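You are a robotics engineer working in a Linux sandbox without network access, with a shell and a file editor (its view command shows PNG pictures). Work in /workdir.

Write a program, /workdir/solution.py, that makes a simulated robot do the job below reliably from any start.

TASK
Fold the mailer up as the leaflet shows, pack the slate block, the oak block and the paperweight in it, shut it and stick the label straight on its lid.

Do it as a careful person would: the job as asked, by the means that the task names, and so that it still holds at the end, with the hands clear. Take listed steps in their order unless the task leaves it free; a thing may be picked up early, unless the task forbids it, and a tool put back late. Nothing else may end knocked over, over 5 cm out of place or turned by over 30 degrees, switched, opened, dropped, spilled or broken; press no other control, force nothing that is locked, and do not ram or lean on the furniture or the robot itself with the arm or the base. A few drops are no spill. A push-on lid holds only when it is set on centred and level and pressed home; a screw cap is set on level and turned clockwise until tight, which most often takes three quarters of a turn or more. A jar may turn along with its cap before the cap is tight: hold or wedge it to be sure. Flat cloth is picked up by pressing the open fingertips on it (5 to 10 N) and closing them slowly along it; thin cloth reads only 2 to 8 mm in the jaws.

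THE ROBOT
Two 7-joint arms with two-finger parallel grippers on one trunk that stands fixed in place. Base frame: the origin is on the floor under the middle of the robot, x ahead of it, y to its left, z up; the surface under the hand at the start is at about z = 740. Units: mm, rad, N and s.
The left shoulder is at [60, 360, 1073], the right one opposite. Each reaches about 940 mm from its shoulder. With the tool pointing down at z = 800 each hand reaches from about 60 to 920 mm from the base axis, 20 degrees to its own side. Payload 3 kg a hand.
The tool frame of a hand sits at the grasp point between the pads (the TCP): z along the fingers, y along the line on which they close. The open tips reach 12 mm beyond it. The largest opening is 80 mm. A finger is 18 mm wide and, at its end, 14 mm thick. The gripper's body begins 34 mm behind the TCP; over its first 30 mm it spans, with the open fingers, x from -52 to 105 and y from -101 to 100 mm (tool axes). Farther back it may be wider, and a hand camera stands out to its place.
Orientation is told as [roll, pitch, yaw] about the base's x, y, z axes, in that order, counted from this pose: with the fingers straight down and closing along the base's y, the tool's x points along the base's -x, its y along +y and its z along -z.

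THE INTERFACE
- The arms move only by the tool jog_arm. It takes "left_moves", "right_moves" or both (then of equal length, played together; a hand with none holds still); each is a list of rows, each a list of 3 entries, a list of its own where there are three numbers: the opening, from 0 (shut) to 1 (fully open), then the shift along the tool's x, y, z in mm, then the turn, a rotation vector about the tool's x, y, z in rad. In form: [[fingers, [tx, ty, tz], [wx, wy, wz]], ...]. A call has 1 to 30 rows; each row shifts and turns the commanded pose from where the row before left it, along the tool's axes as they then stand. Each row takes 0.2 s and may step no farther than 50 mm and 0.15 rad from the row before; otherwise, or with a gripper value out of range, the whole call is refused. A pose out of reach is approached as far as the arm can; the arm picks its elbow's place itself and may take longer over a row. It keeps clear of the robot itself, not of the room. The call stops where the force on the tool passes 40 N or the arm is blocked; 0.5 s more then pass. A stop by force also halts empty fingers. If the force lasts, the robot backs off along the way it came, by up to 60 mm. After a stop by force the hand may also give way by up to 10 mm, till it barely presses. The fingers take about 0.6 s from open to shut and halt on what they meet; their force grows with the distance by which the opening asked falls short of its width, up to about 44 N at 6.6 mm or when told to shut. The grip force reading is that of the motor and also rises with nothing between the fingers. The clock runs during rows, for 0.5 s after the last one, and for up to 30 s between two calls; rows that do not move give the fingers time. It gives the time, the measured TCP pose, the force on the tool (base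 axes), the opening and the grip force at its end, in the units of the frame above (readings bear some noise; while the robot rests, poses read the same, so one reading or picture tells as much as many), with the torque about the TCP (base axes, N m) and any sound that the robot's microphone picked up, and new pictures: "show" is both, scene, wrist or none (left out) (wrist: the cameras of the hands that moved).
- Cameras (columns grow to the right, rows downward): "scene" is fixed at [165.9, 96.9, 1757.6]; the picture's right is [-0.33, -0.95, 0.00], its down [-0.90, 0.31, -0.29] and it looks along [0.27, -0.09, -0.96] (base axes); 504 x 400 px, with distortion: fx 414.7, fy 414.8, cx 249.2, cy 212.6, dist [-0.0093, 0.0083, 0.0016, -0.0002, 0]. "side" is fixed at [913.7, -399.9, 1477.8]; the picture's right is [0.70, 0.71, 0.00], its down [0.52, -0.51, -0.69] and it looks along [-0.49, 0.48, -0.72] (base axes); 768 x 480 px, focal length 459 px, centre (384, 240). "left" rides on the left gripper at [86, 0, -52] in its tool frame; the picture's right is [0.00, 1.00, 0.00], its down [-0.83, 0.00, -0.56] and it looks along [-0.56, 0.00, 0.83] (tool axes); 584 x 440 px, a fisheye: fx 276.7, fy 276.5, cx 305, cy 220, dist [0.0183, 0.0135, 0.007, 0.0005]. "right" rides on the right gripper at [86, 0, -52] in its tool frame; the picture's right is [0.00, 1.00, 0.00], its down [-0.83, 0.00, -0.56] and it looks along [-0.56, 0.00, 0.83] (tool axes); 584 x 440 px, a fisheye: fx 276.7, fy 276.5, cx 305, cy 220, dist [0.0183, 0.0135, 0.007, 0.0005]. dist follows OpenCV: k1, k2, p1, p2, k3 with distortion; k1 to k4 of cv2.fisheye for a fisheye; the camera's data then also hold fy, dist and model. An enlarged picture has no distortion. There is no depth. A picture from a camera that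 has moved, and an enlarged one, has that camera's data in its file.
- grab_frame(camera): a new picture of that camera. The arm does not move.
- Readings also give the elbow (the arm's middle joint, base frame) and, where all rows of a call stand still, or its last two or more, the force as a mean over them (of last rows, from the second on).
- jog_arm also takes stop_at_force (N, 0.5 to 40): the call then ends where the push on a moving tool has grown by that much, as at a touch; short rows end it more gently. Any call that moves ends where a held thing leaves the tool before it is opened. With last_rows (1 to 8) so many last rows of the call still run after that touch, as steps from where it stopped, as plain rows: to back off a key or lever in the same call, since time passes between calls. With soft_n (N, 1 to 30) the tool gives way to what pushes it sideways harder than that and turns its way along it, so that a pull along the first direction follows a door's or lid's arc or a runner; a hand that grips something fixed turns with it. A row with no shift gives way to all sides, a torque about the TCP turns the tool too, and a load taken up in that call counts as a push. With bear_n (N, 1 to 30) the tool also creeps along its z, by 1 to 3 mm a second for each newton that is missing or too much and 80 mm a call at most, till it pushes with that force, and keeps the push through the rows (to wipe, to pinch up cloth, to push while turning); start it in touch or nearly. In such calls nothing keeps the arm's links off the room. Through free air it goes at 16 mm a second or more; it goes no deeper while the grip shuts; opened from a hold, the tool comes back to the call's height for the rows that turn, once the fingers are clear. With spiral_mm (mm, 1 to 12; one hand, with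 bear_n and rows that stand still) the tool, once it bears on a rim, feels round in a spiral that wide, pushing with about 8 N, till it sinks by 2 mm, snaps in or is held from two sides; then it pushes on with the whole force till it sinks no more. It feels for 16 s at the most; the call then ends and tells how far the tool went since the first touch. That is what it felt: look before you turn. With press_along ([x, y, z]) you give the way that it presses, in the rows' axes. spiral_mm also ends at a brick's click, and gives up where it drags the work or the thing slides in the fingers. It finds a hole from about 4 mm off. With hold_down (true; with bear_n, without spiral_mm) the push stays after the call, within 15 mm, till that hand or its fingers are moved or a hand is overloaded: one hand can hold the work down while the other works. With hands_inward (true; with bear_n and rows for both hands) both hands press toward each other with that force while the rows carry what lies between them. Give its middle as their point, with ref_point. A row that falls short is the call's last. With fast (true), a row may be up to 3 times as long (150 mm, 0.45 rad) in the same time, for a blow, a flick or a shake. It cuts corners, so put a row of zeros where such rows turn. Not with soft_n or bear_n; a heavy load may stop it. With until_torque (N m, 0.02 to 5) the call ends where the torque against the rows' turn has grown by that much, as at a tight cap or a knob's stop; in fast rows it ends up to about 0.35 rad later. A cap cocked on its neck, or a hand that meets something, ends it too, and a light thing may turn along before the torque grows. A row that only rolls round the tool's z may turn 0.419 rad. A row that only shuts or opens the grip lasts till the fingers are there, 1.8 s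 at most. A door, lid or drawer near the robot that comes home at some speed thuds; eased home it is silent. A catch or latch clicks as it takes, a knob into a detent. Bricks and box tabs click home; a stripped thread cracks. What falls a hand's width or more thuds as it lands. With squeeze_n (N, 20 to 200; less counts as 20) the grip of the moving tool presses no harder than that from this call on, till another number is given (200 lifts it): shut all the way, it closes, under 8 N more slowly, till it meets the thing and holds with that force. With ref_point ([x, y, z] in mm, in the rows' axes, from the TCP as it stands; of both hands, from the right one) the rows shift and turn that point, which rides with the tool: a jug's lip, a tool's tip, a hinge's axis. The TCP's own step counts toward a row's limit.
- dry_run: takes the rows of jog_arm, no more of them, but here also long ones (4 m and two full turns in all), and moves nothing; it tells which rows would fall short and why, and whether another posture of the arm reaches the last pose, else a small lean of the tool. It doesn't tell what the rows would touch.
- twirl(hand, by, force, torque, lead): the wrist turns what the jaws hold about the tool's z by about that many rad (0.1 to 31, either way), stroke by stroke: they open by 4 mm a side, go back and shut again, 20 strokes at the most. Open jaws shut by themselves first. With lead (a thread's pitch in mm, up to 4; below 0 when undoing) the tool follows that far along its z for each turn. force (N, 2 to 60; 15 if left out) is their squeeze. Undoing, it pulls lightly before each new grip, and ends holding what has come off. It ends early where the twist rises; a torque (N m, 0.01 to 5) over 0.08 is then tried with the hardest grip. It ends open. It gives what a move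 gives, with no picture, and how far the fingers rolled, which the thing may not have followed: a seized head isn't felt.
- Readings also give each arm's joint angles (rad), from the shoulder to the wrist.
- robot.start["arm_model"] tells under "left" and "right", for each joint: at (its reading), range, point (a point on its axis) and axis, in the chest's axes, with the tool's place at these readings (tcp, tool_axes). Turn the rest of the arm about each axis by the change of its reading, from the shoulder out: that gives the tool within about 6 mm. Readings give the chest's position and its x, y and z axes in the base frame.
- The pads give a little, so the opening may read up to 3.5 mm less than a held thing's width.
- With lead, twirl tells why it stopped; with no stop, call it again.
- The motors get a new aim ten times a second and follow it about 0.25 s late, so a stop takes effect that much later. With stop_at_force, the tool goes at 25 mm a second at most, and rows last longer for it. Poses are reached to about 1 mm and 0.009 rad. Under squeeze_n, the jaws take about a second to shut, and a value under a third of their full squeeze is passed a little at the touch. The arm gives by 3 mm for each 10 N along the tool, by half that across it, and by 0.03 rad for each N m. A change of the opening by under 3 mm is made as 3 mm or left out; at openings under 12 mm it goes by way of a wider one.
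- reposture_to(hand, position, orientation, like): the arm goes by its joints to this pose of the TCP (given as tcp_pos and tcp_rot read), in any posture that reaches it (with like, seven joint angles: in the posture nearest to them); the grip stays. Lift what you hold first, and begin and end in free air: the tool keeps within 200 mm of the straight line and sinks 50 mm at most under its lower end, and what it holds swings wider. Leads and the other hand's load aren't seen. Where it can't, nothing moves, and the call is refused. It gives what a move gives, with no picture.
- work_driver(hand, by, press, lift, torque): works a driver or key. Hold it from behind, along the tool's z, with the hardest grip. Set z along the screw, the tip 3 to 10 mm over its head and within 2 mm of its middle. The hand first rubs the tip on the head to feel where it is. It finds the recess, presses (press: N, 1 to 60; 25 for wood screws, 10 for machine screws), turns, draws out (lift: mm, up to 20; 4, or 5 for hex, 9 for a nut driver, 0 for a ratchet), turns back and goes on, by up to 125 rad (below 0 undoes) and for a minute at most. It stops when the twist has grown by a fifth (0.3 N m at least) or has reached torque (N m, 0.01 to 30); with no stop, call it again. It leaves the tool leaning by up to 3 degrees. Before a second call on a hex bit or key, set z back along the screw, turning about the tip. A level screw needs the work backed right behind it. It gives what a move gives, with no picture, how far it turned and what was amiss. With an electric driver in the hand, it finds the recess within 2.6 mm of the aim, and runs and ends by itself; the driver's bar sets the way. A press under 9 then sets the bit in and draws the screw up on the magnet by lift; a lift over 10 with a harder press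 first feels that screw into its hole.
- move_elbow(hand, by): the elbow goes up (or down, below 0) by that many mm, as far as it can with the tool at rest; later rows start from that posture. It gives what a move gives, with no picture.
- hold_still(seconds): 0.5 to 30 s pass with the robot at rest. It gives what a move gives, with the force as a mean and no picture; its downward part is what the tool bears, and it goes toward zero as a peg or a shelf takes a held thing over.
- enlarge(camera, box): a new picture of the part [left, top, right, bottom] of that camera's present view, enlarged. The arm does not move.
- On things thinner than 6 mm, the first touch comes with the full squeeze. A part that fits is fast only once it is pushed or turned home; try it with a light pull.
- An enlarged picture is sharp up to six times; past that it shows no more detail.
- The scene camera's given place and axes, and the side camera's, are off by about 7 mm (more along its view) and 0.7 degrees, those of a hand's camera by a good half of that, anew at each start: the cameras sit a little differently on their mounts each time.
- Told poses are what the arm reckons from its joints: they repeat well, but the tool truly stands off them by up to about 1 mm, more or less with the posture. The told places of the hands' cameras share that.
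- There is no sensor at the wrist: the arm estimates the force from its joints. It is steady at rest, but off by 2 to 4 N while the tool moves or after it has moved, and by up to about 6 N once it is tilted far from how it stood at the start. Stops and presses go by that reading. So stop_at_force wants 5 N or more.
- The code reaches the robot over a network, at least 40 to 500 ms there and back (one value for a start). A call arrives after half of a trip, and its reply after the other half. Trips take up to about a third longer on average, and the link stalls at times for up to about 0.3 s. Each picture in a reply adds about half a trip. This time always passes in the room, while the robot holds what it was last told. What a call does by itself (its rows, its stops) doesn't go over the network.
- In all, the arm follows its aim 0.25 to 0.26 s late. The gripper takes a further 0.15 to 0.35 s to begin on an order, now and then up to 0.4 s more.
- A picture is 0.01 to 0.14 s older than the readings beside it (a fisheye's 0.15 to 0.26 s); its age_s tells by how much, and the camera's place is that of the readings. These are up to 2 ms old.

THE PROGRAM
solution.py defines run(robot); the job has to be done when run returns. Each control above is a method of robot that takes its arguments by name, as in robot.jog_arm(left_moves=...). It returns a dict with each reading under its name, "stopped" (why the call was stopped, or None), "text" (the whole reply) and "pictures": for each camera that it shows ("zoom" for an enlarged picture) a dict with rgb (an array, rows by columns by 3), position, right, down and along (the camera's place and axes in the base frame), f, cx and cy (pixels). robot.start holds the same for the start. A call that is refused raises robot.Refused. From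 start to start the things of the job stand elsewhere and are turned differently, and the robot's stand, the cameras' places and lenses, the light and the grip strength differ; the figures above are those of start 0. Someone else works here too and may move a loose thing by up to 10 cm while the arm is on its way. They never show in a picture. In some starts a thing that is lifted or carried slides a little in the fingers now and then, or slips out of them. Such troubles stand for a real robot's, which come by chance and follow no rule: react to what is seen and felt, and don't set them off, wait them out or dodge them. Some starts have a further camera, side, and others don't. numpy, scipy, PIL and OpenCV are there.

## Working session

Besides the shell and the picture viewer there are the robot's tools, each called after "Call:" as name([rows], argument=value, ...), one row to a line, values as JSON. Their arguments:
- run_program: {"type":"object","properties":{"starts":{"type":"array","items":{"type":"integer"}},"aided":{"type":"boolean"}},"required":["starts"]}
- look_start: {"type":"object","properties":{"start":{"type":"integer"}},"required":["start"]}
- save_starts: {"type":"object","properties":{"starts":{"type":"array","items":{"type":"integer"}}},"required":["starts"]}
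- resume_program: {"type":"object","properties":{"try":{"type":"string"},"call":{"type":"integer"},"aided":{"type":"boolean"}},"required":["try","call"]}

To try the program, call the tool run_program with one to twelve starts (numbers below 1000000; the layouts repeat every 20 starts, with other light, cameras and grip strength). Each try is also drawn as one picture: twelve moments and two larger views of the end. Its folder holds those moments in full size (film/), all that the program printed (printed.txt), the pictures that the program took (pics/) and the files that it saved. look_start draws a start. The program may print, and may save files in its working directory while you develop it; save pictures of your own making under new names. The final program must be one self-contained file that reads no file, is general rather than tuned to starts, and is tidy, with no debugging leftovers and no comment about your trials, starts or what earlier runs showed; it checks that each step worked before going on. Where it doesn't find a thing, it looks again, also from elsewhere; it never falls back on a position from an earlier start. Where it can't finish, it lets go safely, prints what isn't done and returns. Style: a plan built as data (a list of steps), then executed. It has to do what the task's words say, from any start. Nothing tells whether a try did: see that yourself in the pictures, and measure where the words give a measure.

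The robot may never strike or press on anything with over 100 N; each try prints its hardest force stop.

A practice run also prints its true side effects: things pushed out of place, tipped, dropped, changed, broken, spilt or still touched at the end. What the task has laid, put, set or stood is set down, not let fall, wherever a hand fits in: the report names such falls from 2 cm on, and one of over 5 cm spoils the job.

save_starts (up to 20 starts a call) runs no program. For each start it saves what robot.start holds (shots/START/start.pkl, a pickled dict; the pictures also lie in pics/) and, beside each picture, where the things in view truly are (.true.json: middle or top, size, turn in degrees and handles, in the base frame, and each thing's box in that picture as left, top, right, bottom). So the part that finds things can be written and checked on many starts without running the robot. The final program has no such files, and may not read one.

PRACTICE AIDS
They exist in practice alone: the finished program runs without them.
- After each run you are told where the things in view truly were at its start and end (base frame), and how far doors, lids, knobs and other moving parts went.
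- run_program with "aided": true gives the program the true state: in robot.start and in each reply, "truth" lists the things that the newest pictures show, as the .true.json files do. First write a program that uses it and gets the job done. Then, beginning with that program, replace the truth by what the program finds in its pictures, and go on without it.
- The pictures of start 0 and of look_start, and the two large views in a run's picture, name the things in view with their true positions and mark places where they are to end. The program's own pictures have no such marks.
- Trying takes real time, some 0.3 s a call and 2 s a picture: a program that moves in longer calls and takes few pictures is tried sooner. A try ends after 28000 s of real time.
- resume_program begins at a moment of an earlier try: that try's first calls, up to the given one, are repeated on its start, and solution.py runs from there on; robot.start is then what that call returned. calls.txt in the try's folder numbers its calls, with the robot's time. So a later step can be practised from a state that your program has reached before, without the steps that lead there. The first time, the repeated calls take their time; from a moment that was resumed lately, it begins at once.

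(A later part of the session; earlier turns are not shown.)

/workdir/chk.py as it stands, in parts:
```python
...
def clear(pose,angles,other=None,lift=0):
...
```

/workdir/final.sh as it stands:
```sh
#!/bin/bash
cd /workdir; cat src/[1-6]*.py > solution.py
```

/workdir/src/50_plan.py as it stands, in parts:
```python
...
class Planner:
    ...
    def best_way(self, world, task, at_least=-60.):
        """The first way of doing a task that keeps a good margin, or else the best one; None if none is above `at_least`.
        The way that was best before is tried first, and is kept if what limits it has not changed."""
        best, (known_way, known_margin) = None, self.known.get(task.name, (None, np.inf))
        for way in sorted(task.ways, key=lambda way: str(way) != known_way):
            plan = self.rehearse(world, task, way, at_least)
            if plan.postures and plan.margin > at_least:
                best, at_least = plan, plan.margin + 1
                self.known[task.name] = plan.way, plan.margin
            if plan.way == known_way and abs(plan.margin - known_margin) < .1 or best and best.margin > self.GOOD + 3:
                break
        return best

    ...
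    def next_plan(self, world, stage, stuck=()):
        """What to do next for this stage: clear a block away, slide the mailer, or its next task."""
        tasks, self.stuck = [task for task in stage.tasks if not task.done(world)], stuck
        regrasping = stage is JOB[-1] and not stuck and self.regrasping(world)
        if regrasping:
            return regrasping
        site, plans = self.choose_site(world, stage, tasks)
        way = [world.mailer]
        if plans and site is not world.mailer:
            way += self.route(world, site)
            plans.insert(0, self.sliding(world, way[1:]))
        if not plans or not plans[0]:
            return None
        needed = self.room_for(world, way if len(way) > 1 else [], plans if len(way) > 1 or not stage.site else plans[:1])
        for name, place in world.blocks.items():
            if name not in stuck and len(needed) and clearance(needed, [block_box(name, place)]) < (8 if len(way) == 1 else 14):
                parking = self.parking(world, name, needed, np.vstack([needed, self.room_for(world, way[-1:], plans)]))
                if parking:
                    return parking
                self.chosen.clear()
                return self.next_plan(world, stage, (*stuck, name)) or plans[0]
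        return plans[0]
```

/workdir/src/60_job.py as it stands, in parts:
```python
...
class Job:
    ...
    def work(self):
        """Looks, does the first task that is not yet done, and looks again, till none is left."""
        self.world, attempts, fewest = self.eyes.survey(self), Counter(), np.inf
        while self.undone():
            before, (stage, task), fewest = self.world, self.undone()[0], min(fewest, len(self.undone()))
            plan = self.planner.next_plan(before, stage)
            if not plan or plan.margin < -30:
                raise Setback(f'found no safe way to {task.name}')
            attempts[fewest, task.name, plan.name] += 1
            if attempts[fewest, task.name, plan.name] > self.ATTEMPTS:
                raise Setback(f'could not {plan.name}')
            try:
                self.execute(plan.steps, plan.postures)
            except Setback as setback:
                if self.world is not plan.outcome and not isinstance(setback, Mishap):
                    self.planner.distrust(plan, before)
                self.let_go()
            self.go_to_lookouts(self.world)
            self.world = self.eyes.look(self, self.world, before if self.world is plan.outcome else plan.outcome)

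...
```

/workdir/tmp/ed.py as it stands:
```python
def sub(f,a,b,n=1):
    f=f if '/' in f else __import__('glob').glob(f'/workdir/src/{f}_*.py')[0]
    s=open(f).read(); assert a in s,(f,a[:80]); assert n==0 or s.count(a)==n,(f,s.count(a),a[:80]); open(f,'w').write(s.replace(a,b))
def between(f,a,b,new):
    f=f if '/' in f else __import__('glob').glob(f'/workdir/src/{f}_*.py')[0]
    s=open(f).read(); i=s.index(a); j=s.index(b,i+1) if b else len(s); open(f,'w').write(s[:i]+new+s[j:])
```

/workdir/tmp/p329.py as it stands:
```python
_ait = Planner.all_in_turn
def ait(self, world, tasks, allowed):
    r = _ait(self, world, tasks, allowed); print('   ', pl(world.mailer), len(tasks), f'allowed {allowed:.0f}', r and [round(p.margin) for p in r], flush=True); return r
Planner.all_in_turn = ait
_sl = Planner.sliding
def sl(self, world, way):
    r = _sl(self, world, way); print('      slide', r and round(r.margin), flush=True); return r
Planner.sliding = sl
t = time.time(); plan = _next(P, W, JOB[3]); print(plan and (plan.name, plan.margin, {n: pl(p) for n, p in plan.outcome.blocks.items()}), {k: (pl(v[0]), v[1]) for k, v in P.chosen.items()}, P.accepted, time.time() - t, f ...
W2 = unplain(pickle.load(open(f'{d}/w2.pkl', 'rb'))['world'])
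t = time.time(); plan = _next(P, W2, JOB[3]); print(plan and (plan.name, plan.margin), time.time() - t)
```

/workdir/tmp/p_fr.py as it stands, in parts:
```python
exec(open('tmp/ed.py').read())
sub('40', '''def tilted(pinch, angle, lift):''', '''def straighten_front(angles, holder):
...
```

```bash
cd /workdir && export OMP_NUM_THREADS=1 && grep -h ' m=-' runs/11[234]_*/log.txt | sed 's/.*> //' | cut -c1-90 | sort | head -40; python3 - <<'EOF'
exec(open('tmp/ed.py').read())
sub('50', '''        The way that was best before is tried first, and is kept if what limits it has not changed."""
        best, (known_way, known_margin) = None, self.known.get(task.name, (None, np.inf))
''', '''        The way that was best before is tried first. Among many, it is kept if it is passable and what limits it has not changed."""
        best, (known_way, known_margin) = None, self.known.get(task.name, (None, np.inf))
        may_keep = len(task.ways) > 4 and known_margin > -15
''')
sub('50', '''            if plan.way == known_way and abs(plan.margin - known_margin) < .1 or best and best.margin > self.GOOD + 3:''',
 '''            if may_keep and plan.way == known_way and abs(plan.margin - known_margin) < .1 or best and best.margin > self.GOOD + 3:''')
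sub('50', '''                return self.next_plan(world, stage, (*stuck, name)) or plans[0]
        return plans[0]
''', '''                return self.next_plan(world, stage, (*stuck, name)) or plans[0]
        return plans[0]

    def safe_plan(self, world, stage):
        """The next plan, thought out afresh if what was settled earlier leads to none that is safe."""
        for _ in range(2):
            plan = self.next_plan(world, stage)
            if plan and plan.margin > -30:
                return plan
            for memory in (self.accepted, self.chosen, self.known):
                memory.clear()
        return None
''')
sub('60', '''            plan = self.planner.next_plan(before, stage)
            if not plan or plan.margin < -30:
''', '''            plan = self.planner.safe_plan(before, stage)
            if not plan:
''')
EOF
diff -r src old/src_v13; timeout 200 python3 tmp/r2.py 999 1 9 "$(cat tmp/p329.py)" > tmp/p329.out 2>&1; grep -v 'None$' tmp/p329.out | cut -c1-300
```

```text
lay the label on  1,r,l,18,-22,45 m=-1 (1r 0s)
lay the label on  1,r,l,18,-22,45 m=-1 (1r 0s)
loosen the front wall  -1,l,r,0 m=-2 (12r 2s)
move the oak block aside ['(305,-145,0)'] l,270,60.0 m=-0 (530r 10s)
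move the oak block aside ['(305,-145,0)'] r,270,60.0 m=-0 (3335r 113s)
move the oak block aside ['(305,-145,0)'] r,270,60.0 m=-0 (541r 10s)
move the oak block aside ['(305,-145,0)'] r,270,60.0 m=-1 (530r 10s)
move the oak block aside ['(305,-145,0)'] r,270,60.0 m=-1 (541r 11s)
move the paperweight aside ['(305,-145,0)'] l,90,300.0 m=-6 (534r 20s)
pack the oak block  r,0,140.0 m=-2 (1333r 27s)
pack the oak block  r,0,140.0 m=-2 (6694r 366s)
pack the oak block  r,180,60.0 m=-20 (165r 8s)
raise the right side  1,l,r m=-2 (22r 9s)
slide the mailer (445,140,-90) 1,l m=-24 (300r 66s)
slide the mailer (475,140,-78) 1,l m=-12 (4r 1s)
diff -r src/50_plan.py old/src_v13/50_plan.py
149c149
<         The way that was best before is tried first. Among many, it is kept if it is passable and what limits it has not changed."""
---
>         The way that was best before is tried first, and is kept if what limits it has not changed."""
151d150
<         may_keep = len(task.ways) > 4 and known_margin > -15
157c156
<             if may_keep and plan.way == known_way and abs(plan.margin - known_margin) < .1 or best and best.margin > self.GOOD + 3:
---
>             if plan.way == known_way and abs(plan.margin - known_margin) < .1 or best and best.margin > self.GOOD + 3:
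335,344d333
< 
<     def safe_plan(self, world, stage):
<         """The next plan, thought out afresh if what was settled earlier leads to none that is safe."""
<         for _ in range(2):
<             plan = self.next_plan(world, stage)
<             if plan and plan.margin > -30:
<                 return plan
<             for memory in (self.accepted, self.chosen, self.known):
<                 memory.clear()
<         return None
diff -r src/60_job.py old/src_v13/60_job.py
22,23c22,23
<             plan = self.planner.safe_plan(before, stage)
<             if not plan:
---
>             plan = self.planner.next_plan(before, stage)
>             if not plan or plan.margin < -30:
mailer (365,91,-91) edge 205.0 bench -260.0 leaflet (693,110,-96) feeder (448,458,-52) {'slate block': '(690,500,176)', 'oak block': '(255,-145,90)', 'paperweight': '(514,-164,42)'}
    (475,135,-90) 3 allowed 324 [14, -8, 22]
      slide 19
    (505,135,-90) 3 allowed 72 [14, -7, 22]
      slide -6
    (505,165,-102) 3 allowed 72 [25, -5, 25]
      slide 10
    (475,135,-78) 3 allowed 61 [12, 7, 25]
      slide 2
    (445,135,-78) 3 allowed 35 [8, 2, 25]
      slide 24
    (475,195,-66) 3 allowed 29 [7, 4, 25]
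      slide -32
    (365,91,-91) 1 allowed 332 [-33]
    (475,135,-90) 1 allowed 187 [14]
      slide 19
    (505,165,-102) 1 allowed 2 [25]
      slide 10
    (475,135,-90) 1 allowed 332 [14]
      slide 19
('slide the mailer', np.float64(19.103504134538596), {'slate block': '(690,500,176)', 'oak block': '(255,-145,90)', 'paperweight': '(514,-164,42)'}) {'fold the right ears in': ('(475,135,-90)', 1)} {'roll the right side in': np.float64(28.757738923191358), 'fold the right ears in': np.float64(1.6521
    (475,135,-90) 1 allowed 332 [14]
      slide 19
('move the oak block aside', 23.5) 1.119246244430542
```

```bash
cd /workdir && export OMP_NUM_THREADS=1 && rm -rf runs/999_x && (timeout 40 python3 -u tmp/fake3.py 0 2>&1 | cut -c1-140 | tail -8); ./final.sh; cp -r src old/src_v14; cp solution.py old/solution_v14.py; diff solution.py old/solution_v13.py | wc -l; python3 -c "import solution; print(solution.run)"; grep -nE "open\(|pickle|truth|print\(" solution.py
```

```text
0 t=321 (460,-5,-90) [F=82 B=78] > slide the mailer (535,70,-90) -1,r m=25 (34r 11s)
0 t=344 (535,70,-90) [F=82 B=78] > fold the right ears in  1,l,r m=25 (3r 1s)
0 t=414 (535,70,-90) [F=82 B=64 rFe=87 rBe=87] > raise the right side  1,l,r m=11 (4r 1s)
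0 t=455 (535,70,-90) [F=82 B=64 rFe=87 rBe=87 rO=38] > roll the right side in  1,l,r m=25 (2r 1s)
0 t=505 (535,70,-90) [F=89 B=89 rI=90] > slide the mailer (460,30,-90) -1,r m=25 (15r 7s)
0 t=524 (460,30,-90) [F=89 B=89 rI=90] > fold the left ears in  -1,r,l m=25 (3r 1s)
0 t=594 (460,30,-90) [F=89 B=89 rI=90 lFe=87 lBe=87] > raise the left side  -1,r,l m=25 (4r 1s)
0 t=635 (460,30,-90) [F=89 B=89 rI=90 lFe=87 lBe=87 lO=38] > roll the left side in  -1,r,l m=17 (2r 1s)
27
<function run at 0x7f4e5c13dd00>
2242:        print(f'Stopped: {setback}. Not done:', ', '.join(task.name for _, task in job.undone()))
```

Call:
run_program(starts=[340,341,342,343,344,345,346,347,348,349,350,351])

```text
start 340: the program ran to its end; ended at 1571 s after 724 calls; force stops 0; side effects: none; picture: runs/123_start340/film.png
truly, at the start (base frame, mm): mailer middle [357.0, 135.0, 741.0], turned -65.0 degrees; slate block middle [608.0, -68.0, 748.0], turned -150.0 degrees; mailer inside top [360.0, 136.0, 743.0], turned -65.0 degrees; oak block middle [707.0, -151.0, 748.0], turned -143.0 degrees; paperweight middle [514.0, -224.0, 749.0], turned -55.0 degrees; label middle [548.0, 406.0, 815.0], turned -72.0 degrees; label feeder middle [586.0, 419.0, 777.0], turned -72.0 degrees; mailer tuck flap middle [582.0, 238.0, 741.0], turned to -0.0 degrees (shut 90.0, open 0.0); mailer left lid wing middle [465.0, 301.0, 741.0], turned to 0.0 degrees (shut 90.0, open 0.0); mailer lid middle [510.0, 205.0, 741.0], turned to -0.0 degrees (shut 90.0, open 0.0); mailer left back ear middle [386.0, 272.0, 741.0], turned to 0.0 degrees (shut 90.0, open 0.0); silver polish tin lid middle [555.0, -500.0, 879.0], turned -90.0 degrees; mailer right inner wall middle [439.0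, -47.0, 741.0], turned to -0.0 degrees (shut 90.0, open 0.0); silver polish tin middle [555.0, -500.0, 870.0], turned -90.0 degrees; mailer back wall middle [434.0, 170.0, 741.0], turned to -0.0 degrees (shut 90.0, open 0.0); mailer right lid wing middle [554.0, 107.0, 741.0], turned to 0.0 degrees (shut 90.0, open 0.0)
truly, at the end (base frame, mm): mailer middle [450.0, 33.0, 741.0], turned -84.0 degrees; slate block middle [440.0, 83.0, 751.0], turned 7.0 degrees; mailer inside top [454.0, 34.0, 743.0], turned -84.0 degrees; oak block middle [442.0, 44.0, 751.0], turned -173.0 degrees; paperweight middle [449.0, -3.0, 752.0], turned -173.0 degrees; label middle [449.0, 18.0, 808.0], turned -84.0 degrees; polishing cloth middle [385.0, -504.0, 861.0], its own corners [[286.0, -397.0, 861.0], [275.0, -591.0, 861.0], [472.0, -604.0, 862.0], [483.0, -410.0, 862.0]], 100% lying open; silver polish tin lid middle [555.0, -500.0, 879.0], turned -90.0 degrees; silver polish tin middle [555.0, -500.0, 870.0], turned -90.0 degrees; mailer left wall top middle [440.0, 123.0, 808.0], turned to 93.8 degrees (shut 90.0, open 0.0); label feeder middle [586.0, 419.0, 777.0], turned -72.0 degrees; mailer left outer wall middle [439.0, 126.0, 775.0], turned to 89.6 degrees (shut 90.0, open 0.0); mailer right wall top middle [460.0, -56.0, 808.0], turned to 93.5 degrees (shut 90.0, open 0.0); mailer left lid wing middle [442.0, 115.0, 782.0], turned to 89.0 degrees (shut 90.0, open 0.0); mailer left back ear middle [468.0, 126.0, 773.0], turned to 89.5 degrees (shut 90.0, open 0.0); mailer left inner wall middle [440.0, 119.0, 775.0], turned to 85.7 degrees (shut 90.0, open 0.0)
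truly, parts that move: mailer tuck flap turns from 90 (shut) to 0 (open) degrees: -0 at the start, -0.9 to 119.9 on the way, 88.1 at the end; mailer left lid wing turns from 90 (shut) to 0 (open) degrees: 0 at the start, -1.3 to 89.8 on the way, 89 at the end; mailer lid turns from 90 (shut) to 0 (open) degrees: -0 at the start, -4.9 to 91.5 on the way, 91.5 at the end; mailer left back ear turns from 90 (shut) to 0 (open) degrees: 0 at the start, -1.2 to 160.2 on the way, 89.5 at the end; mailer right inner wall turns from 90 (shut) to 0 (open) degrees: -0 at the start, -0 to 111 on the way, 86.9 at the end; mailer back wall turns from 90 (shut) to 0 (open) degrees: -0 at the start, -0.2 to 91.2 on the way, 91.1 at the end; mailer right lid wing turns from 90 (shut) to 0 (open) degrees: 0 at the start, -7.8 to 91.2 on the way, 88.1 at the end; mailer right wall top turns from 90 (shut) to 0 (open) degrees: -0 at the start, -0.6 to 95 on the way, 93.5 at the end

start 341: the program ran to its end; ended at 1434 s after 659 calls; force stops 0; side effects: none; picture: runs/123_start341/film.png
truly, at the start (base frame, mm): mailer middle [612.0, 166.0, 741.0], turned 177.0 degrees; slate block middle [634.0, -288.0, 748.0], turned 50.0 degrees; mailer inside top [612.0, 162.0, 743.0], turned 177.0 degrees; oak block middle [725.0, -261.0, 748.0], turned -24.0 degrees; paperweight middle [569.0, -191.0, 749.0], turned 28.0 degrees; label middle [641.0, 435.0, 815.0], turned -90.0 degrees; label feeder middle [681.0, 435.0, 777.0], turned -90.0 degrees; mailer front wall middle [616.0, 250.0, 741.0], turned to 0.0 degrees (shut 90.0, open 0.0); silver polish tin lid middle [655.0, -500.0, 879.0], turned -90.0 degrees; silver polish tin middle [655.0, -500.0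, 870.0], turned -90.0 degrees; mailer right front ear middle [504.0, 255.0, 741.0], turned to -0.0 degrees (shut 90.0, open 0.0); lamp plug middle [790.0, -460.0, 932.0], turned 0.0 degrees; polishing cloth middle [485.0, -504.0, 861.0], its own corners [[386.0, -397.0, 861.0], [375.0, -591.0, 861.0], [572.0, -604.0, 862.0], [583.0, -410.0, 862.0]], 100% lying open; mailer left front ear middle [729.0, 244.0, 741.0], turned to -0.0 degrees (shut 90.0, open 0.0); mailer right outer wall middle [485.0, 172.0, 741.0], turned to -0.0 degrees (shut 90.0, open 0.0); mailer right wall top middle [448.0, 174.0, 741.0], turned to -0.0 degrees (shut 90.0, open 0.0)
truly, at the end (base frame, mm): mailer middle [459.0, 36.0, 741.0], turned -86.0 degrees; slate block middle [447.0, 86.0, 751.0], turned -176.0 degrees; oak block middle [451.0, 47.0, 751.0], turned 4.0 degrees; paperweight middle [455.0, -1.0, 752.0], turned -175.0 degrees; label middle [457.0, 19.0, 808.0], turned -86.0 degrees; polishing cloth middle [485.0, -504.0, 861.0], its own corners [[386.0, -397.0, 861.0], [375.0, -591.0, 861.0], [572.0, -604.0, 862.0], [583.0, -410.0, 862.0]], 100% lying open; mailer left wall top middle [452.0, 125.0, 808.0], turned to 93.7 degrees (shut 90.0, open 0.0); mailer left outer wall middle [452.0, 129.0, 775.0], turned to 89.6 degrees (shut 90.0, open 0.0); mailer left lid wing middle [455.0, 118.0, 782.0], turned to 88.8 degrees (shut 90.0, open 0.0); mailer right wall top middle [465.0, -54.0, 808.0], turned to 93.4 degrees (shut 90.0, open 0.0); mailer left front ear middle [423.0, 123.0, 774.0], turned to 89.5 degrees (shut 90.0, open 0.0); mailer left inner wall middle [453.0, 122.0, 775.0], turned to 86.0 degrees (shut 90.0, open 0.0); mailer left back ear middle [480.0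, 127.0, 773.0], turned to 89.5 degrees (shut 90.0, open 0.0); silver polish tin lid middle [655.0, -500.0, 879.0], turned -90.0 degrees; silver polish tin middle [655.0, -500.0, 870.0], turned -90.0 degrees; mailer right outer wall middle [465.0, -58.0, 775.0], turned to 89.6 degrees (shut 90.0, open 0.0)
truly, parts that move: mailer front wall turns from 90 (shut) to 0 (open) degrees: 0 at the start, 0 to 139.6 on the way, 89.3 at the end; mailer right front ear turns from 90 (shut) to 0 (open) degrees: -0 at the start, -9.5 to 156.6 on the way, 89.5 at the end; mailer left front ear turns from 90 (shut) to 0 (open) degrees: -0 at the start, -9.5 to 159.5 on the way, 89.5 at the end; mailer right outer wall turns from 90 (shut) to 0 (open) degrees: -0 at the start, -0 to 90.4 on the way, 89.6 at the end; mailer right wall top turns from 90 (shut) to 0 (open) degrees: -0 at the start, -0 to 95 on the way, 93.4 at the end; mailer tuck flap turns from 90 (shut) to 0 (open) degrees: -0 at the start, -0.5 to 117.1 on the way, 88.1 at the end; mailer right inner wall turns from 90 (shut) to 0 (open) degrees: -0 at the start, -0 to 110.3 on the way, 87 at the end; mailer right back ear turns from 90 (shut) to 0 (open) degrees: 0 at the start, -1.2 to 145.7 on the way, 89.5 at the end

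start 342: the program ran to its end; ended at 1202 s after 625 calls; force stops 0; side effects: none; picture: runs/123_start342/film.png
truly, at the start (base frame, mm): mailer middle [471.0, 0.0, 741.0], turned -68.0 degrees; slate block middle [669.0, -121.0, 748.0], turned -83.0 degrees; mailer inside top [475.0, 2.0, 743.0], turned -68.0 degrees; oak block middle [579.0, -265.0, 748.0], turned 3.0 degrees; paperweight middle [421.0, -274.0, 749.0], turned -80.0 degrees; label middle [689.0, 335.0, 815.0], turned -80.0 degrees; silver polish tin lid middle [655.0, -500.0, 879.0], turned -90.0 degrees; silver polish tin middle [655.0, -500.0, 870.0], turned -90.0 degrees; lamp plug middle [790.0, -460.0, 932.0], turned 0.0 degrees; mailer right inner wall middle [547.0, -185.0, 741.0], turned to -0.0 degrees (shut 90.0, open 0.0); mailer right wall top middle [533.0, -152.0, 741.0], turned to -0.0 degrees (shut 90.0, open 0.0); polishing cloth middle [485.0, -504.0, 861.0], its own corners [[386.0, -397.0, 861.0], [375.0, -591.0, 861.0], [572.0, -604.0, 862.0], [583.0, -410.0, 862.0]], 100% lying open; mailer left lid wing middle [586.0, 162.0, 741.0], turned to 0.0 degrees (shut 90.0, open 0.0); mailer tuck flap middle [701.0, 94.0, 741.0], turned to -0.0 degrees (shut 90.0, open 0.0); mailer right outer wall middle [519.0, -117.0, 741.0], turned to -0.0 degrees (shut 90.0, open 0.0); label feeder middle [729.0, 342.0, 777.0], turned -80.0 degrees
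truly, at the end (base frame, mm): mailer middle [520.0, 77.0, 741.0], turned -82.0 degrees; slate block middle [504.0, 127.0, 751.0], turned -171.0 degrees; mailer inside top [523.0, 77.0, 743.0], turned -82.0 degrees; oak block middle [510.0, 88.0, 751.0], turned 9.0 degrees; paperweight middle [520.0, 41.0, 752.0], turned 8.0 degrees; label middle [519.0, 63.0, 808.0], turned -82.0 degrees; polishing cloth middle [485.0, -504.0, 861.0], its own corners [[386.0, -397.0, 861.0], [375.0, -591.0, 861.0], [572.0, -604.0, 862.0], [583.0, -410.0, 862.0]], 100% lying open; mailer left wall top middle [508.0, 166.0, 808.0], turned to 93.6 degrees (shut 90.0, open 0.0); mailer left front ear middle [479.0, 162.0, 774.0], turned to 89.5 degrees (shut 90.0, open 0.0); mailer left outer wall middle [507.0, 169.0, 775.0], turned to 89.6 degrees (shut 90.0, open 0.0); mailer left lid wing middle [510.0, 159.0, 782.0], turned to 88.1 degrees (shut 90.0, open 0.0); mailer left inner wall middle [508.0, 163.0, 775.0], turned to 86.7 degrees (shut 90.0, open 0.0); mailer left back ear middle [535.0, 170.0, 773.0], turned to 89.5 degrees (shut 90.0, open 0.0); silver polish tin lid middle [655.0, -500.0, 879.0], turned -90.0 degrees; silver polish tin middle [655.0, -500.0, 870.0], turned -90.0 degrees; mailer lid middle [520.0, 77.0, 806.0], turned to 91.5 degrees (shut 90.0, open 0.0)
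truly, parts that move: mailer right inner wall turns from 90 (shut) to 0 (open) degrees: -0 at the start, -0 to 112.1 on the way, 86.8 at the end; mailer right wall top turns from 90 (shut) to 0 (open) degrees: -0 at the start, -0 to 95 on the way, 93.6 at the end; mailer left lid wing turns from 90 (shut) to 0 (open) degrees: 0 at the start, -1.3 to 89.9 on the way, 88.1 at the end; mailer tuck flap turns from 90 (shut) to 0 (open) degrees: -0 at the start, -0.8 to 120 on the way, 88.1 at the end; mailer right outer wall turns from 90 (shut) to 0 (open) degrees: -0 at the start, -0.4 to 90.4 on the way, 89.6 at the end; mailer right back ear turns from 90 (shut) to 0 (open) degrees: 0 at the start, -1.1 to 147.3 on the way, 89.5 at the end; mailer right front ear turns from 90 (shut) to 0 (open) degrees: -0 at the start, -11 to 159.5 on the way, 89.5 at the end; mailer right lid wing turns from 90 (shut) to 0 (open) degrees: 0 at the start, -8.6 to 91.2 on the way, 88.1 at the end

start 343: the program ran to its end; ended at 1530 s after 707 calls; force stops 0; side effects: none; picture: runs/123_start343/film.png
truly, at the start (base frame, mm): mailer middle [644.0, 215.0, 741.0], turned -35.0 degrees; slate block middle [705.0, -178.0, 748.0], turned -93.0 degrees; mailer inside top [646.0, 218.0, 743.0], turned -35.0 degrees; oak block middle [508.0, 22.0, 748.0], turned 2.0 degrees; paperweight middle [458.0, -54.0, 749.0], turned 125.0 degrees; label middle [565.0, 516.0, 815.0], turned -92.0 degrees; mailer left wall top middle [510.0, 309.0, 741.0], turned to -0.0 degrees (shut 90.0, open 0.0); mailer left outer wall middle [540.0, 288.0, 741.0], turned to -0.0 degrees (shut 90.0, open 0.0); mailer left inner wall middle [480.0, 329.0, 741.0], turned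 to -0.0 degrees (shut 90.0, open 0.0); mailer left back ear middle [599.0, 348.0, 741.0], turned to 0.0 degrees (shut 90.0, open 0.0); mailer left front ear middle [504.0, 211.0, 741.0], turned to -0.0 degrees (shut 90.0, open 0.0); mailer left lid wing middle [653.0, 414.0, 741.0], turned to 0.0 degrees (shut 90.0, open 0.0); label feeder middle [606.0, 515.0, 777.0], turned -92.0 degrees; mailer back wall middle [693.0, 285.0, 741.0], turned to -0.0 degrees (shut 90.0, open 0.0); mailer front wall middle [596.0, 146.0, 741.0], turned to 0.0 degrees (shut 90.0, open 0.0); mailer lid middle [740.0, 353.0, 741.0], turned to -0.0 degrees (shut 90.0, open 0.0)
truly, at the end (base frame, mm): mailer middle [500.0, 133.0, 741.0], turned -84.0 degrees; slate block middle [490.0, 184.0, 751.0], turned 5.0 degrees; mailer inside top [504.0, 133.0, 743.0], turned -84.0 degrees; oak block middle [494.0, 144.0, 751.0], turned -174.0 degrees; paperweight middle [499.0, 97.0, 752.0], turned -175.0 degrees; label middle [498.0, 115.0, 808.0], turned -84.0 degrees; polishing cloth middle [485.0, -404.0, 861.0], its own corners [[386.0, -297.0, 861.0], [375.0, -491.0, 861.0], [572.0, -504.0, 862.0], [583.0, -310.0, 862.0]], 100% lying open; mailer left wall top middle [491.0, 223.0, 808.0], turned to 93.1 degrees (shut 90.0, open 0.0); mailer left lid wing middle [494.0, 216.0, 782.0], turned to 88.1 degrees (shut 90.0, open 0.0); mailer left front ear middle [462.0, 220.0, 774.0], turned to 89.5 degrees (shut 90.0, open 0.0); mailer left outer wall middle [491.0, 226.0, 775.0], turned to 89.6 degrees (shut 90.0, open 0.0); silver polish tin lid middle [655.0, -400.0, 879.0], turned -90.0 degrees; mailer left inner wall middle [492.0, 220.0, 775.0], turned to 87.3 degrees (shut 90.0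, open 0.0); silver polish tin middle [655.0, -400.0, 870.0], turned -90.0 degrees; mailer left back ear middle [519.0, 226.0, 773.0], turned to 89.5 degrees (shut 90.0, open 0.0); mailer lid middle [501.0, 133.0, 806.0], turned to 91.5 degrees (shut 90.0, open 0.0)
truly, parts that move: mailer left wall top turns from 90 (shut) to 0 (open) degrees: -0 at the start, -0.2 to 99 on the way, 93.1 at the end; mailer left outer wall turns from 90 (shut) to 0 (open) degrees: -0 at the start, -0.9 to 90.5 on the way, 89.6 at the end; mailer left inner wall turns from 90 (shut) to 0 (open) degrees: -0 at the start, -0.2 to 110.5 on the way, 87.3 at the end; mailer left back ear turns from 90 (shut) to 0 (open) degrees: 0 at the start, -1.2 to 160.6 on the way, 89.5 at the end; mailer left front ear turns from 90 (shut) to 0 (open) degrees: -0 at the start, -2.1 to 161.1 on the way, 89.5 at the end; mailer left lid wing turns from 90 (shut) to 0 (open) degrees: 0 at the start, -5.5 to 90 on the way, 88.1 at the end; mailer back wall turns from 90 (shut) to 0 (open) degrees: -0 at the start, -0.2 to 91.1 on the way, 90.9 at the end; mailer front wall turns from 90 (shut) to 0 (open) degrees: 0 at the start, 0 to 135.5 on the way, 89.4 at the end

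start 344: the program ran to its end; ended at 1435 s after 731 calls; force stops 0; side effects: none; picture: runs/123_start344/film.png
truly, at the start (base frame, mm): mailer middle [358.0, 77.0, 741.0], turned -74.0 degrees; slate block middle [545.0, -210.0, 748.0], turned -137.0 degrees; mailer inside top [361.0, 78.0, 743.0], turned -74.0 degrees; oak block middle [641.0, -278.0, 748.0], turned 62.0 degrees; paperweight middle [608.0, -115.0, 749.0], turned -73.0 degrees; label middle [566.0, 387.0, 815.0], turned -122.0 degrees; mailer right inner wall middle [413.0, -115.0, 741.0], turned to -0.0 degrees (shut 90.0, open 0.0); mailer right wall top middle [403.0, -80.0, 741.0], turned to -0.0 degrees (shut 90.0, open 0.0); mailer tuck flap middle [596.0, 146.0, 741.0], turned to -0.0 degrees (shut 90.0, open 0.0); mailer right outer wall middle [393.0, -45.0, 741.0], turned to -0.0 degrees (shut 90.0, open 0.0); mailer left lid wing middle [489.0, 226.0, 741.0], turned to 0.0 degrees (shut 90.0, open 0.0); mailer lid middle [519.0, 124.0, 741.0], turned to -0.0 degrees (shut 90.0, open 0.0); mailer right back ear middle [469.0, -8.0, 741.0], turned to 0.0 degrees (shut 90.0, open 0.0); label feeder middle [600.0, 366.0, 777.0], turned -122.0 degrees; mailer back wall middle [439.0, 101.0, 741.0], turned to -0.0 degrees (shut 90.0, open 0.0); mailer left back ear middle [406.0, 208.0, 741.0], turned to 0.0 degrees (shut 90.0, open 0.0)
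truly, at the end (base frame, mm): mailer middle [472.0, 64.0, 741.0], turned -84.0 degrees; slate block middle [459.0, 114.0, 751.0], turned -174.0 degrees; mailer inside top [476.0, 64.0, 743.0], turned -84.0 degrees; oak block middle [465.0, 75.0, 751.0], turned -174.0 degrees; paperweight middle [470.0, 27.0, 752.0], turned 6.0 degrees; label middle [471.0, 49.0, 808.0], turned -84.0 degrees; polishing cloth middle [385.0, -504.0, 861.0], its own corners [[286.0, -397.0, 861.0], [275.0, -591.0, 861.0], [472.0, -604.0, 862.0], [483.0, -410.0, 862.0]], 100% lying open; silver polish tin lid middle [555.0, -500.0, 879.0], turned -90.0 degrees; mailer left wall top middle [462.0, 153.0, 808.0], turned to 91.8 degrees (shut 90.0, open 0.0); silver polish tin middle [555.0, -500.0, 870.0], turned -90.0 degrees; mailer left lid wing middle [465.0, 146.0, 782.0], turned to 88.4 degrees (shut 90.0, open 0.0); mailer left outer wall middle [462.0, 157.0, 775.0], turned to 89.6 degrees (shut 90.0, open 0.0); mailer left inner wall middle [462.0, 150.0, 776.0], turned to 88.2 degrees (shut 90.0, open 0.0); mailer left front ear middle [433.0, 150.0, 774.0], turned to 89.5 degrees (shut 90.0, open 0.0); label feeder middle [600.0, 366.0, 777.0], turned -122.0 degrees; mailer left back ear middle [490.0, 156.0, 773.0], turned to 89.5 degrees (shut 90.0, open 0.0)
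truly, parts that move: mailer right inner wall turns from 90 (shut) to 0 (open) degrees: -0 at the start, -0 to 110.2 on the way, 89.3 at the end; mailer right wall top turns from 90 (shut) to 0 (open) degrees: -0 at the start, -0 to 95 on the way, 91.1 at the end; mailer tuck flap turns from 90 (shut) to 0 (open) degrees: -0 at the start, -0.8 to 124.2 on the way, 88.1 at the end; mailer right outer wall turns from 90 (shut) to 0 (open) degrees: -0 at the start, -0 to 90.4 on the way, 89.6 at the end; mailer left lid wing turns from 90 (shut) to 0 (open) degrees: 0 at the start, -1.3 to 92 on the way, 88.4 at the end; mailer lid turns from 90 (shut) to 0 (open) degrees: -0 at the start, -5.3 to 91.5 on the way, 91.5 at the end; mailer right back ear turns from 90 (shut) to 0 (open) degrees: 0 at the start, -1.2 to 146.4 on the way, 89.5 at the end; mailer back wall turns from 90 (shut) to 0 (open) degrees: -0 at the start, -0.2 to 91.1 on the way, 90.9 at the end

start 345: the program ran to its end; ended at 1555 s after 751 calls; force stops 0; side effects: none; picture: runs/123_start345/film.png
truly, at the start (base frame, mm): mailer middle [543.0, 164.0, 741.0], turned -99.0 degrees; slate block middle [696.0, -118.0, 748.0], turned -97.0 degrees; mailer inside top [547.0, 163.0, 743.0], turned -99.0 degrees; oak block middle [619.0, -36.0, 748.0], turned -175.0 degrees; paperweight middle [474.0, -141.0, 749.0], turned 60.0 degrees; label middle [720.0, 420.0, 815.0], turned -122.0 degrees; mailer right inner wall middle [510.0, -33.0, 741.0], turned to -0.0 degrees (shut 90.0, open 0.0); mailer right wall top middle [516.0, 3.0, 741.0], turned to -0.0 degrees (shut 90.0, open 0.0); mailer right outer wall middle [522.0, 39.0, 741.0], turned to -0.0 degrees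 (shut 90.0, open 0.0); mailer right front ear middle [442.0, 67.0, 741.0], turned to -0.0 degrees (shut 90.0, open 0.0); mailer right back ear middle [607.0, 39.0, 741.0], turned to 0.0 degrees (shut 90.0, open 0.0); mailer left front ear middle [479.0, 289.0, 741.0], turned to -0.0 degrees (shut 90.0, open 0.0); mailer right lid wing middle [691.0, 31.0, 741.0], turned to 0.0 degrees (shut 90.0, open 0.0); mailer left wall top middle [570.0, 326.0, 741.0], turned to -0.0 degrees (shut 90.0, open 0.0); mailer left inner wall middle [576.0, 361.0, 741.0], turned to -0.0 degrees (shut 90.0, open 0.0); mailer left outer wall middle [564.0, 289.0, 741.0], turned to -0.0 degrees (shut 90.0, open 0.0)
truly, at the end (base frame, mm): mailer middle [537.0, 85.0, 741.0], turned -86.0 degrees; slate block middle [527.0, 138.0, 751.0], turned -177.0 degrees; mailer inside top [541.0, 86.0, 743.0], turned -86.0 degrees; oak block middle [530.0, 99.0, 751.0], turned -177.0 degrees; paperweight middle [534.0, 52.0, 752.0], turned -176.0 degrees; label middle [536.0, 74.0, 808.0], turned -85.0 degrees; polishing cloth middle [485.0, -454.0, 861.0], its own corners [[386.0, -347.0, 861.0], [375.0, -541.0, 861.0], [572.0, -554.0, 862.0], [583.0, -360.0, 862.0]], 100% lying open; mailer left wall top middle [531.0, 175.0, 808.0], turned to 93.2 degrees (shut 90.0, open 0.0); silver polish tin lid middle [655.0, -450.0, 879.0], turned -90.0 degrees; mailer left front ear middle [502.0, 173.0, 774.0], turned to 89.5 degrees (shut 90.0, open 0.0); mailer left outer wall middle [531.0, 179.0, 775.0], turned to 89.6 degrees (shut 90.0, open 0.0); mailer left lid wing middle [534.0, 168.0, 782.0], turned to 88.6 degrees (shut 90.0, open 0.0); silver polish tin middle [655.0, -450.0, 870.0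], turned -90.0 degrees; mailer left inner wall middle [531.0, 172.0, 775.0], turned to 86.6 degrees (shut 90.0, open 0.0); mailer left back ear middle [559.0, 177.0, 773.0], turned to 89.5 degrees (shut 90.0, open 0.0); mailer lid middle [537.0, 85.0, 806.0], turned to 91.5 degrees (shut 90.0, open 0.0)
truly, parts that move: mailer right inner wall turns from 90 (shut) to 0 (open) degrees: -0 at the start, -0 to 111.8 on the way, 87.6 at the end; mailer right wall top turns from 90 (shut) to 0 (open) degrees: -0 at the start, -0 to 95.1 on the way, 92.7 at the end; mailer right outer wall turns from 90 (shut) to 0 (open) degrees: -0 at the start, -0 to 90.4 on the way, 89.6 at the end; mailer right front ear turns from 90 (shut) to 0 (open) degrees: -0 at the start, -10.9 to 160.2 on the way, 89.5 at the end; mailer right back ear turns from 90 (shut) to 0 (open) degrees: 0 at the start, -1.2 to 145.9 on the way, 89.5 at the end; mailer left front ear turns from 90 (shut) to 0 (open) degrees: -0 at the start, -10.9 to 159.9 on the way, 89.5 at the end; mailer right lid wing turns from 90 (shut) to 0 (open) degrees: 0 at the start, -8 to 93.2 on the way, 88.1 at the end; mailer left wall top turns from 90 (shut) to 0 (open) degrees: -0 at the start, -0.6 to 99.1 on the way, 93.2 at the end

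start 346: the program ran to its end; ended at 1429 s after 688 calls; force stops 0; side effects: none; picture: runs/123_start346/film.png
truly, at the start (base frame, mm): mailer middle [562.0, 141.0, 741.0], turned -55.0 degrees; slate block middle [675.0, -180.0, 748.0], turned -86.0 degrees; mailer inside top [565.0, 143.0, 743.0], turned -55.0 degrees; oak block middle [784.0, -316.0, 748.0], turned -102.0 degrees; paperweight middle [612.0, -241.0, 749.0], turned -172.0 degrees; label middle [742.0, 436.0, 815.0], turned -100.0 degrees; mailer left outer wall middle [489.0, 245.0, 741.0], turned to -0.0 degrees (shut 90.0, open 0.0); mailer left wall top middle [468.0, 275.0, 741.0], turned to -0.0 degrees (shut 90.0, open 0.0); mailer left back ear middle [566.0, 281.0, 741.0], turned to 0.0 degrees (shut 90.0, open 0.0); mailer left inner wall middle [447.0, 304.0, 741.0], turned to -0.0 degrees (shut 90.0, open 0.0); mailer left front ear middle [429.0, 185.0, 741.0], turned to -0.0 degrees (shut 90.0, open 0.0); mailer back wall middle [631.0, 190.0, 741.0], turned to -0.0 degrees (shut 90.0, open 0.0); mailer left lid wing middle [638.0, 324.0, 741.0], turned to 0.0 degrees (shut 90.0, open 0.0); mailer front wall middle [492.0, 92.0, 741.0], turned to 0.0 degrees (shut 90.0, open 0.0); mailer lid middle [700.0, 237.0, 741.0], turned to -0.0 degrees (shut 90.0, open 0.0); mailer right front ear middle [558.0, 0.0, 741.0], turned to -0.0 degrees (shut 90.0, open 0.0)
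truly, at the end (base frame, mm): mailer middle [443.0, 30.0, 741.0], turned -84.0 degrees; slate block middle [433.0, 80.0, 751.0], turned 6.0 degrees; mailer inside top [447.0, 31.0, 743.0], turned -84.0 degrees; oak block middle [433.0, 40.0, 751.0], turned 5.0 degrees; paperweight middle [440.0, -6.0, 752.0], turned -175.0 degrees; label middle [441.0, 15.0, 808.0], turned -85.0 degrees; polishing cloth middle [485.0, -504.0, 861.0], its own corners [[386.0, -397.0, 861.0], [375.0, -591.0, 861.0], [572.0, -604.0, 862.0], [583.0, -410.0, 862.0]], 100% lying open; mailer left wall top middle [434.0, 120.0, 808.0], turned to 92.9 degrees (shut 90.0, open 0.0); mailer right wall top middle [452.0, -59.0, 808.0], turned to 92.9 degrees (shut 90.0, open 0.0); mailer left outer wall middle [434.0, 123.0, 775.0], turned to 89.6 degrees (shut 90.0, open 0.0); mailer left lid wing middle [437.0, 113.0, 782.0], turned to 88.3 degrees (shut 90.0, open 0.0); mailer left back ear middle [462.0, 123.0, 773.0], turned to 89.5 degrees (shut 90.0, open 0.0); mailer left inner wall middle [435.0, 117.0, 776.0], turned to 87.2 degrees (shut 90.0, open 0.0); mailer left front ear middle [405.0, 117.0, 774.0], turned to 89.5 degrees (shut 90.0, open 0.0); silver polish tin lid middle [655.0, -500.0, 879.0], turned -90.0 degrees; silver polish tin middle [655.0, -500.0, 870.0], turned -90.0 degrees
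truly, parts that move: mailer left outer wall turns from 90 (shut) to 0 (open) degrees: -0 at the start, -1.8 to 90.5 on the way, 89.6 at the end; mailer left wall top turns from 90 (shut) to 0 (open) degrees: -0 at the start, -0.4 to 98.9 on the way, 92.9 at the end; mailer left back ear turns from 90 (shut) to 0 (open) degrees: 0 at the start, -1.2 to 160.9 on the way, 89.5 at the end; mailer left inner wall turns from 90 (shut) to 0 (open) degrees: -0 at the start, -0.4 to 110.2 on the way, 87.2 at the end; mailer left front ear turns from 90 (shut) to 0 (open) degrees: -0 at the start, -10.2 to 161.2 on the way, 89.5 at the end; mailer back wall turns from 90 (shut) to 0 (open) degrees: -0 at the start, -0.2 to 91.1 on the way, 91 at the end; mailer left lid wing turns from 90 (shut) to 0 (open) degrees: 0 at the start, -1.3 to 91 on the way, 88.3 at the end; mailer front wall turns from 90 (shut) to 0 (open) degrees: 0 at the start, 0 to 139.9 on the way, 89.4 at the end

start 347: the program ran to its end; ended at 1430 s after 760 calls; force stops 0; side effects: none; picture: runs/123_start347/film.png
truly, at the start (base frame, mm): mailer middle [611.0, 207.0, 742.0], turned -100.0 degrees; slate block middle [701.0, -182.0, 748.0], turned -124.0 degrees; mailer inside top [615.0, 207.0, 743.0], turned -100.0 degrees; oak block middle [681.0, -299.0, 748.0], turned -125.0 degrees; paperweight middle [767.0, -46.0, 749.0], turned -128.0 degrees; label middle [755.0, 388.0, 815.0], turned -102.0 degrees; mailer left outer wall middle [633.0, 333.0, 742.0], turned to -0.0 degrees (shut 90.0, open 0.0); mailer left wall top middle [639.0, 369.0, 742.0], turned to 0.0 degrees (shut 90.0, open 0.0); mailer left back ear middle [713.0, 304.0, 742.0], turned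 to 0.0 degrees (shut 90.0, open 0.0); mailer left front ear middle [548.0, 333.0, 742.0], turned to -0.0 degrees (shut 90.0, open 0.0); mailer left inner wall middle [645.0, 404.0, 741.0], turned to 0.0 degrees (shut 90.0, open 0.0); mailer back wall middle [695.0, 193.0, 742.0], turned to -0.0 degrees (shut 90.0, open 0.0); mailer front wall middle [527.0, 222.0, 742.0], turned to 0.0 degrees (shut 90.0, open 0.0); label feeder middle [795.0, 380.0, 777.0], turned -102.0 degrees; mailer left lid wing middle [795.0, 283.0, 742.0], turned to 0.0 degrees (shut 90.0, open 0.0); mailer lid middle [777.0, 178.0, 742.0], turned to -0.0 degrees (shut 90.0, open 0.0)
truly, at the end (base frame, mm): mailer middle [572.0, 63.0, 741.0], turned -85.0 degrees; slate block middle [560.0, 113.0, 751.0], turned -175.0 degrees; mailer inside top [576.0, 63.0, 743.0], turned -85.0 degrees; oak block middle [566.0, 74.0, 751.0], turned 6.0 degrees; paperweight middle [567.0, 26.0, 752.0], turned -175.0 degrees; label middle [571.0, 48.0, 808.0], turned -85.0 degrees; mailer left wall top middle [565.0, 152.0, 808.0], turned to 93.1 degrees (shut 90.0, open 0.0); polishing cloth middle [585.0, -504.0, 861.0], its own corners [[486.0, -397.0, 861.0], [475.0, -591.0, 861.0], [672.0, -604.0, 862.0], [683.0, -410.0, 862.0]], 100% lying open; mailer left front ear middle [536.0, 150.0, 774.0], turned to 89.5 degrees (shut 90.0, open 0.0); mailer left outer wall middle [564.0, 156.0, 775.0], turned to 89.6 degrees (shut 90.0, open 0.0); mailer left lid wing middle [567.0, 145.0, 782.0], turned to 88.1 degrees (shut 90.0, open 0.0); mailer left inner wall middle [565.0, 149.0, 775.0], turned to 87.3 degrees (shut 90.0, open 0.0); mailer left back ear middle [593.0, 155.0, 773.0], turned to 89.5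 degrees (shut 90.0, open 0.0); mailer lid middle [573.0, 63.0, 806.0], turned to 91.5 degrees (shut 90.0, open 0.0); mailer right wall top middle [580.0, -27.0, 808.0], turned to 93.4 degrees (shut 90.0, open 0.0); mailer front wall middle [521.0, 58.0, 775.0], turned to 89.3 degrees (shut 90.0, open 0.0)
truly, parts that move: mailer left outer wall turns from 90 (shut) to 0 (open) degrees: -0 at the start, -0.1 to 90.5 on the way, 89.6 at the end; mailer left wall top turns from 90 (shut) to 0 (open) degrees: 0 at the start, -0.7 to 99.1 on the way, 93.1 at the end; mailer left back ear turns from 90 (shut) to 0 (open) degrees: 0 at the start, -3.6 to 160.5 on the way, 89.5 at the end; mailer left front ear turns from 90 (shut) to 0 (open) degrees: -0 at the start, -12.6 to 160.8 on the way, 89.5 at the end; mailer left inner wall turns from 90 (shut) to 0 (open) degrees: 0 at the start, 0 to 110.7 on the way, 87.3 at the end; mailer back wall turns from 90 (shut) to 0 (open) degrees: -0 at the start, -0.2 to 91.1 on the way, 91 at the end; mailer front wall turns from 90 (shut) to 0 (open) degrees: 0 at the start, 0 to 141.1 on the way, 89.3 at the end; mailer left lid wing turns from 90 (shut) to 0 (open) degrees: 0 at the start, -1.3 to 89.4 on the way, 88.1 at the end

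start 348: the program ran to its end; ended at 1264 s after 689 calls; force stops 0; side effects: none; picture: runs/123_start348/film.png
truly, at the start (base frame, mm): mailer middle [555.0, 78.0, 741.0], turned -90.0 degrees; slate block middle [777.0, -94.0, 748.0], turned -9.0 degrees; mailer inside top [559.0, 78.0, 743.0], turned -90.0 degrees; oak block middle [777.0, -162.0, 748.0], turned 4.0 degrees; paperweight middle [607.0, -241.0, 749.0], turned -11.0 degrees; label middle [692.0, 383.0, 815.0], turned -107.0 degrees; mailer left front ear middle [473.0, 191.0, 741.0], turned to -0.0 degrees (shut 90.0, open 0.0); mailer left outer wall middle [556.0, 205.0, 741.0], turned to -0.0 degrees (shut 90.0, open 0.0); mailer left wall top middle [556.0, 242.0, 741.0], turned to -0.0 degrees (shut 90.0, open 0.0); mailer left inner wall middle [557.0, 278.0, 741.0], turned to -0.0 degrees (shut 90.0, open 0.0); mailer front wall middle [471.0, 78.0, 741.0], turned to 0.0 degrees (shut 90.0, open 0.0); mailer left back ear middle [640.0, 190.0, 741.0], turned to 0.0 degrees (shut 90.0, open 0.0); mailer back wall middle [640.0, 77.0, 741.0], turned to -0.0 degrees (shut 90.0, open 0.0); mailer right inner wall middle [554.0, -122.0, 741.0], turned to -0.0 degrees (shut 90.0, open 0.0); mailer right wall top middle [554.0, -86.0, 741.0], turned to -0.0 degrees (shut 90.0, open 0.0); mailer left lid wing middle [724.0, 183.0, 741.0], turned to 0.0 degrees (shut 90.0, open 0.0)
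truly, at the end (base frame, mm): mailer middle [476.0, 35.0, 741.0], turned -85.0 degrees; slate block middle [464.0, 86.0, 751.0], turned 5.0 degrees; mailer inside top [480.0, 35.0, 743.0], turned -85.0 degrees; oak block middle [467.0, 46.0, 751.0], turned -175.0 degrees; paperweight middle [471.0, -1.0, 752.0], turned 6.0 degrees; label middle [475.0, 18.0, 808.0], turned -85.0 degrees; polishing cloth middle [485.0, -504.0, 861.0], its own corners [[386.0, -397.0, 861.0], [375.0, -591.0, 861.0], [572.0, -604.0, 862.0], [583.0, -410.0, 862.0]], 100% lying open; mailer left wall top middle [468.0, 124.0, 808.0], turned to 92.3 degrees (shut 90.0, open 0.0); mailer left outer wall middle [468.0, 128.0, 775.0], turned to 89.6 degrees (shut 90.0, open 0.0); mailer left lid wing middle [471.0, 117.0, 782.0], turned to 88.1 degrees (shut 90.0, open 0.0); mailer right wall top middle [485.0, -55.0, 808.0], turned to 93.9 degrees (shut 90.0, open 0.0); mailer left front ear middle [439.0, 122.0, 774.0], turned to 89.5 degrees (shut 90.0, open 0.0); mailer left inner wall middle [468.0, 121.0, 776.0], turned to 88.1 degrees (shut 90.0, open 0.0); mailer left back ear middle [496.0, 127.0, 773.0], turned to 89.5 degrees (shut 90.0, open 0.0); silver polish tin lid middle [655.0, -500.0, 879.0], turned -90.0 degrees; silver polish tin middle [655.0, -500.0, 870.0], turned -90.0 degrees
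truly, parts that move: mailer left front ear turns from 90 (shut) to 0 (open) degrees: -0 at the start, -10.7 to 160.9 on the way, 89.5 at the end; mailer left outer wall turns from 90 (shut) to 0 (open) degrees: -0 at the start, -0.7 to 90.5 on the way, 89.6 at the end; mailer left wall top turns from 90 (shut) to 0 (open) degrees: -0 at the start, -0.7 to 99.1 on the way, 92.3 at the end; mailer left inner wall turns from 90 (shut) to 0 (open) degrees: -0 at the start, -0 to 109.5 on the way, 88.1 at the end; mailer front wall turns from 90 (shut) to 0 (open) degrees: 0 at the start, 0 to 140.2 on the way, 89.3 at the end; mailer left back ear turns from 90 (shut) to 0 (open) degrees: 0 at the start, -4 to 160.9 on the way, 89.5 at the end; mailer back wall turns from 90 (shut) to 0 (open) degrees: -0 at the start, -0.2 to 91.1 on the way, 91.1 at the end; mailer right inner wall turns from 90 (shut) to 0 (open) degrees: -0 at the start, -0 to 109.8 on the way, 86.3 at the end

start 349: the program crashed; ended at 1216 s after 591 calls; force stops 0; side effects: none; picture: runs/123_start349/film.png
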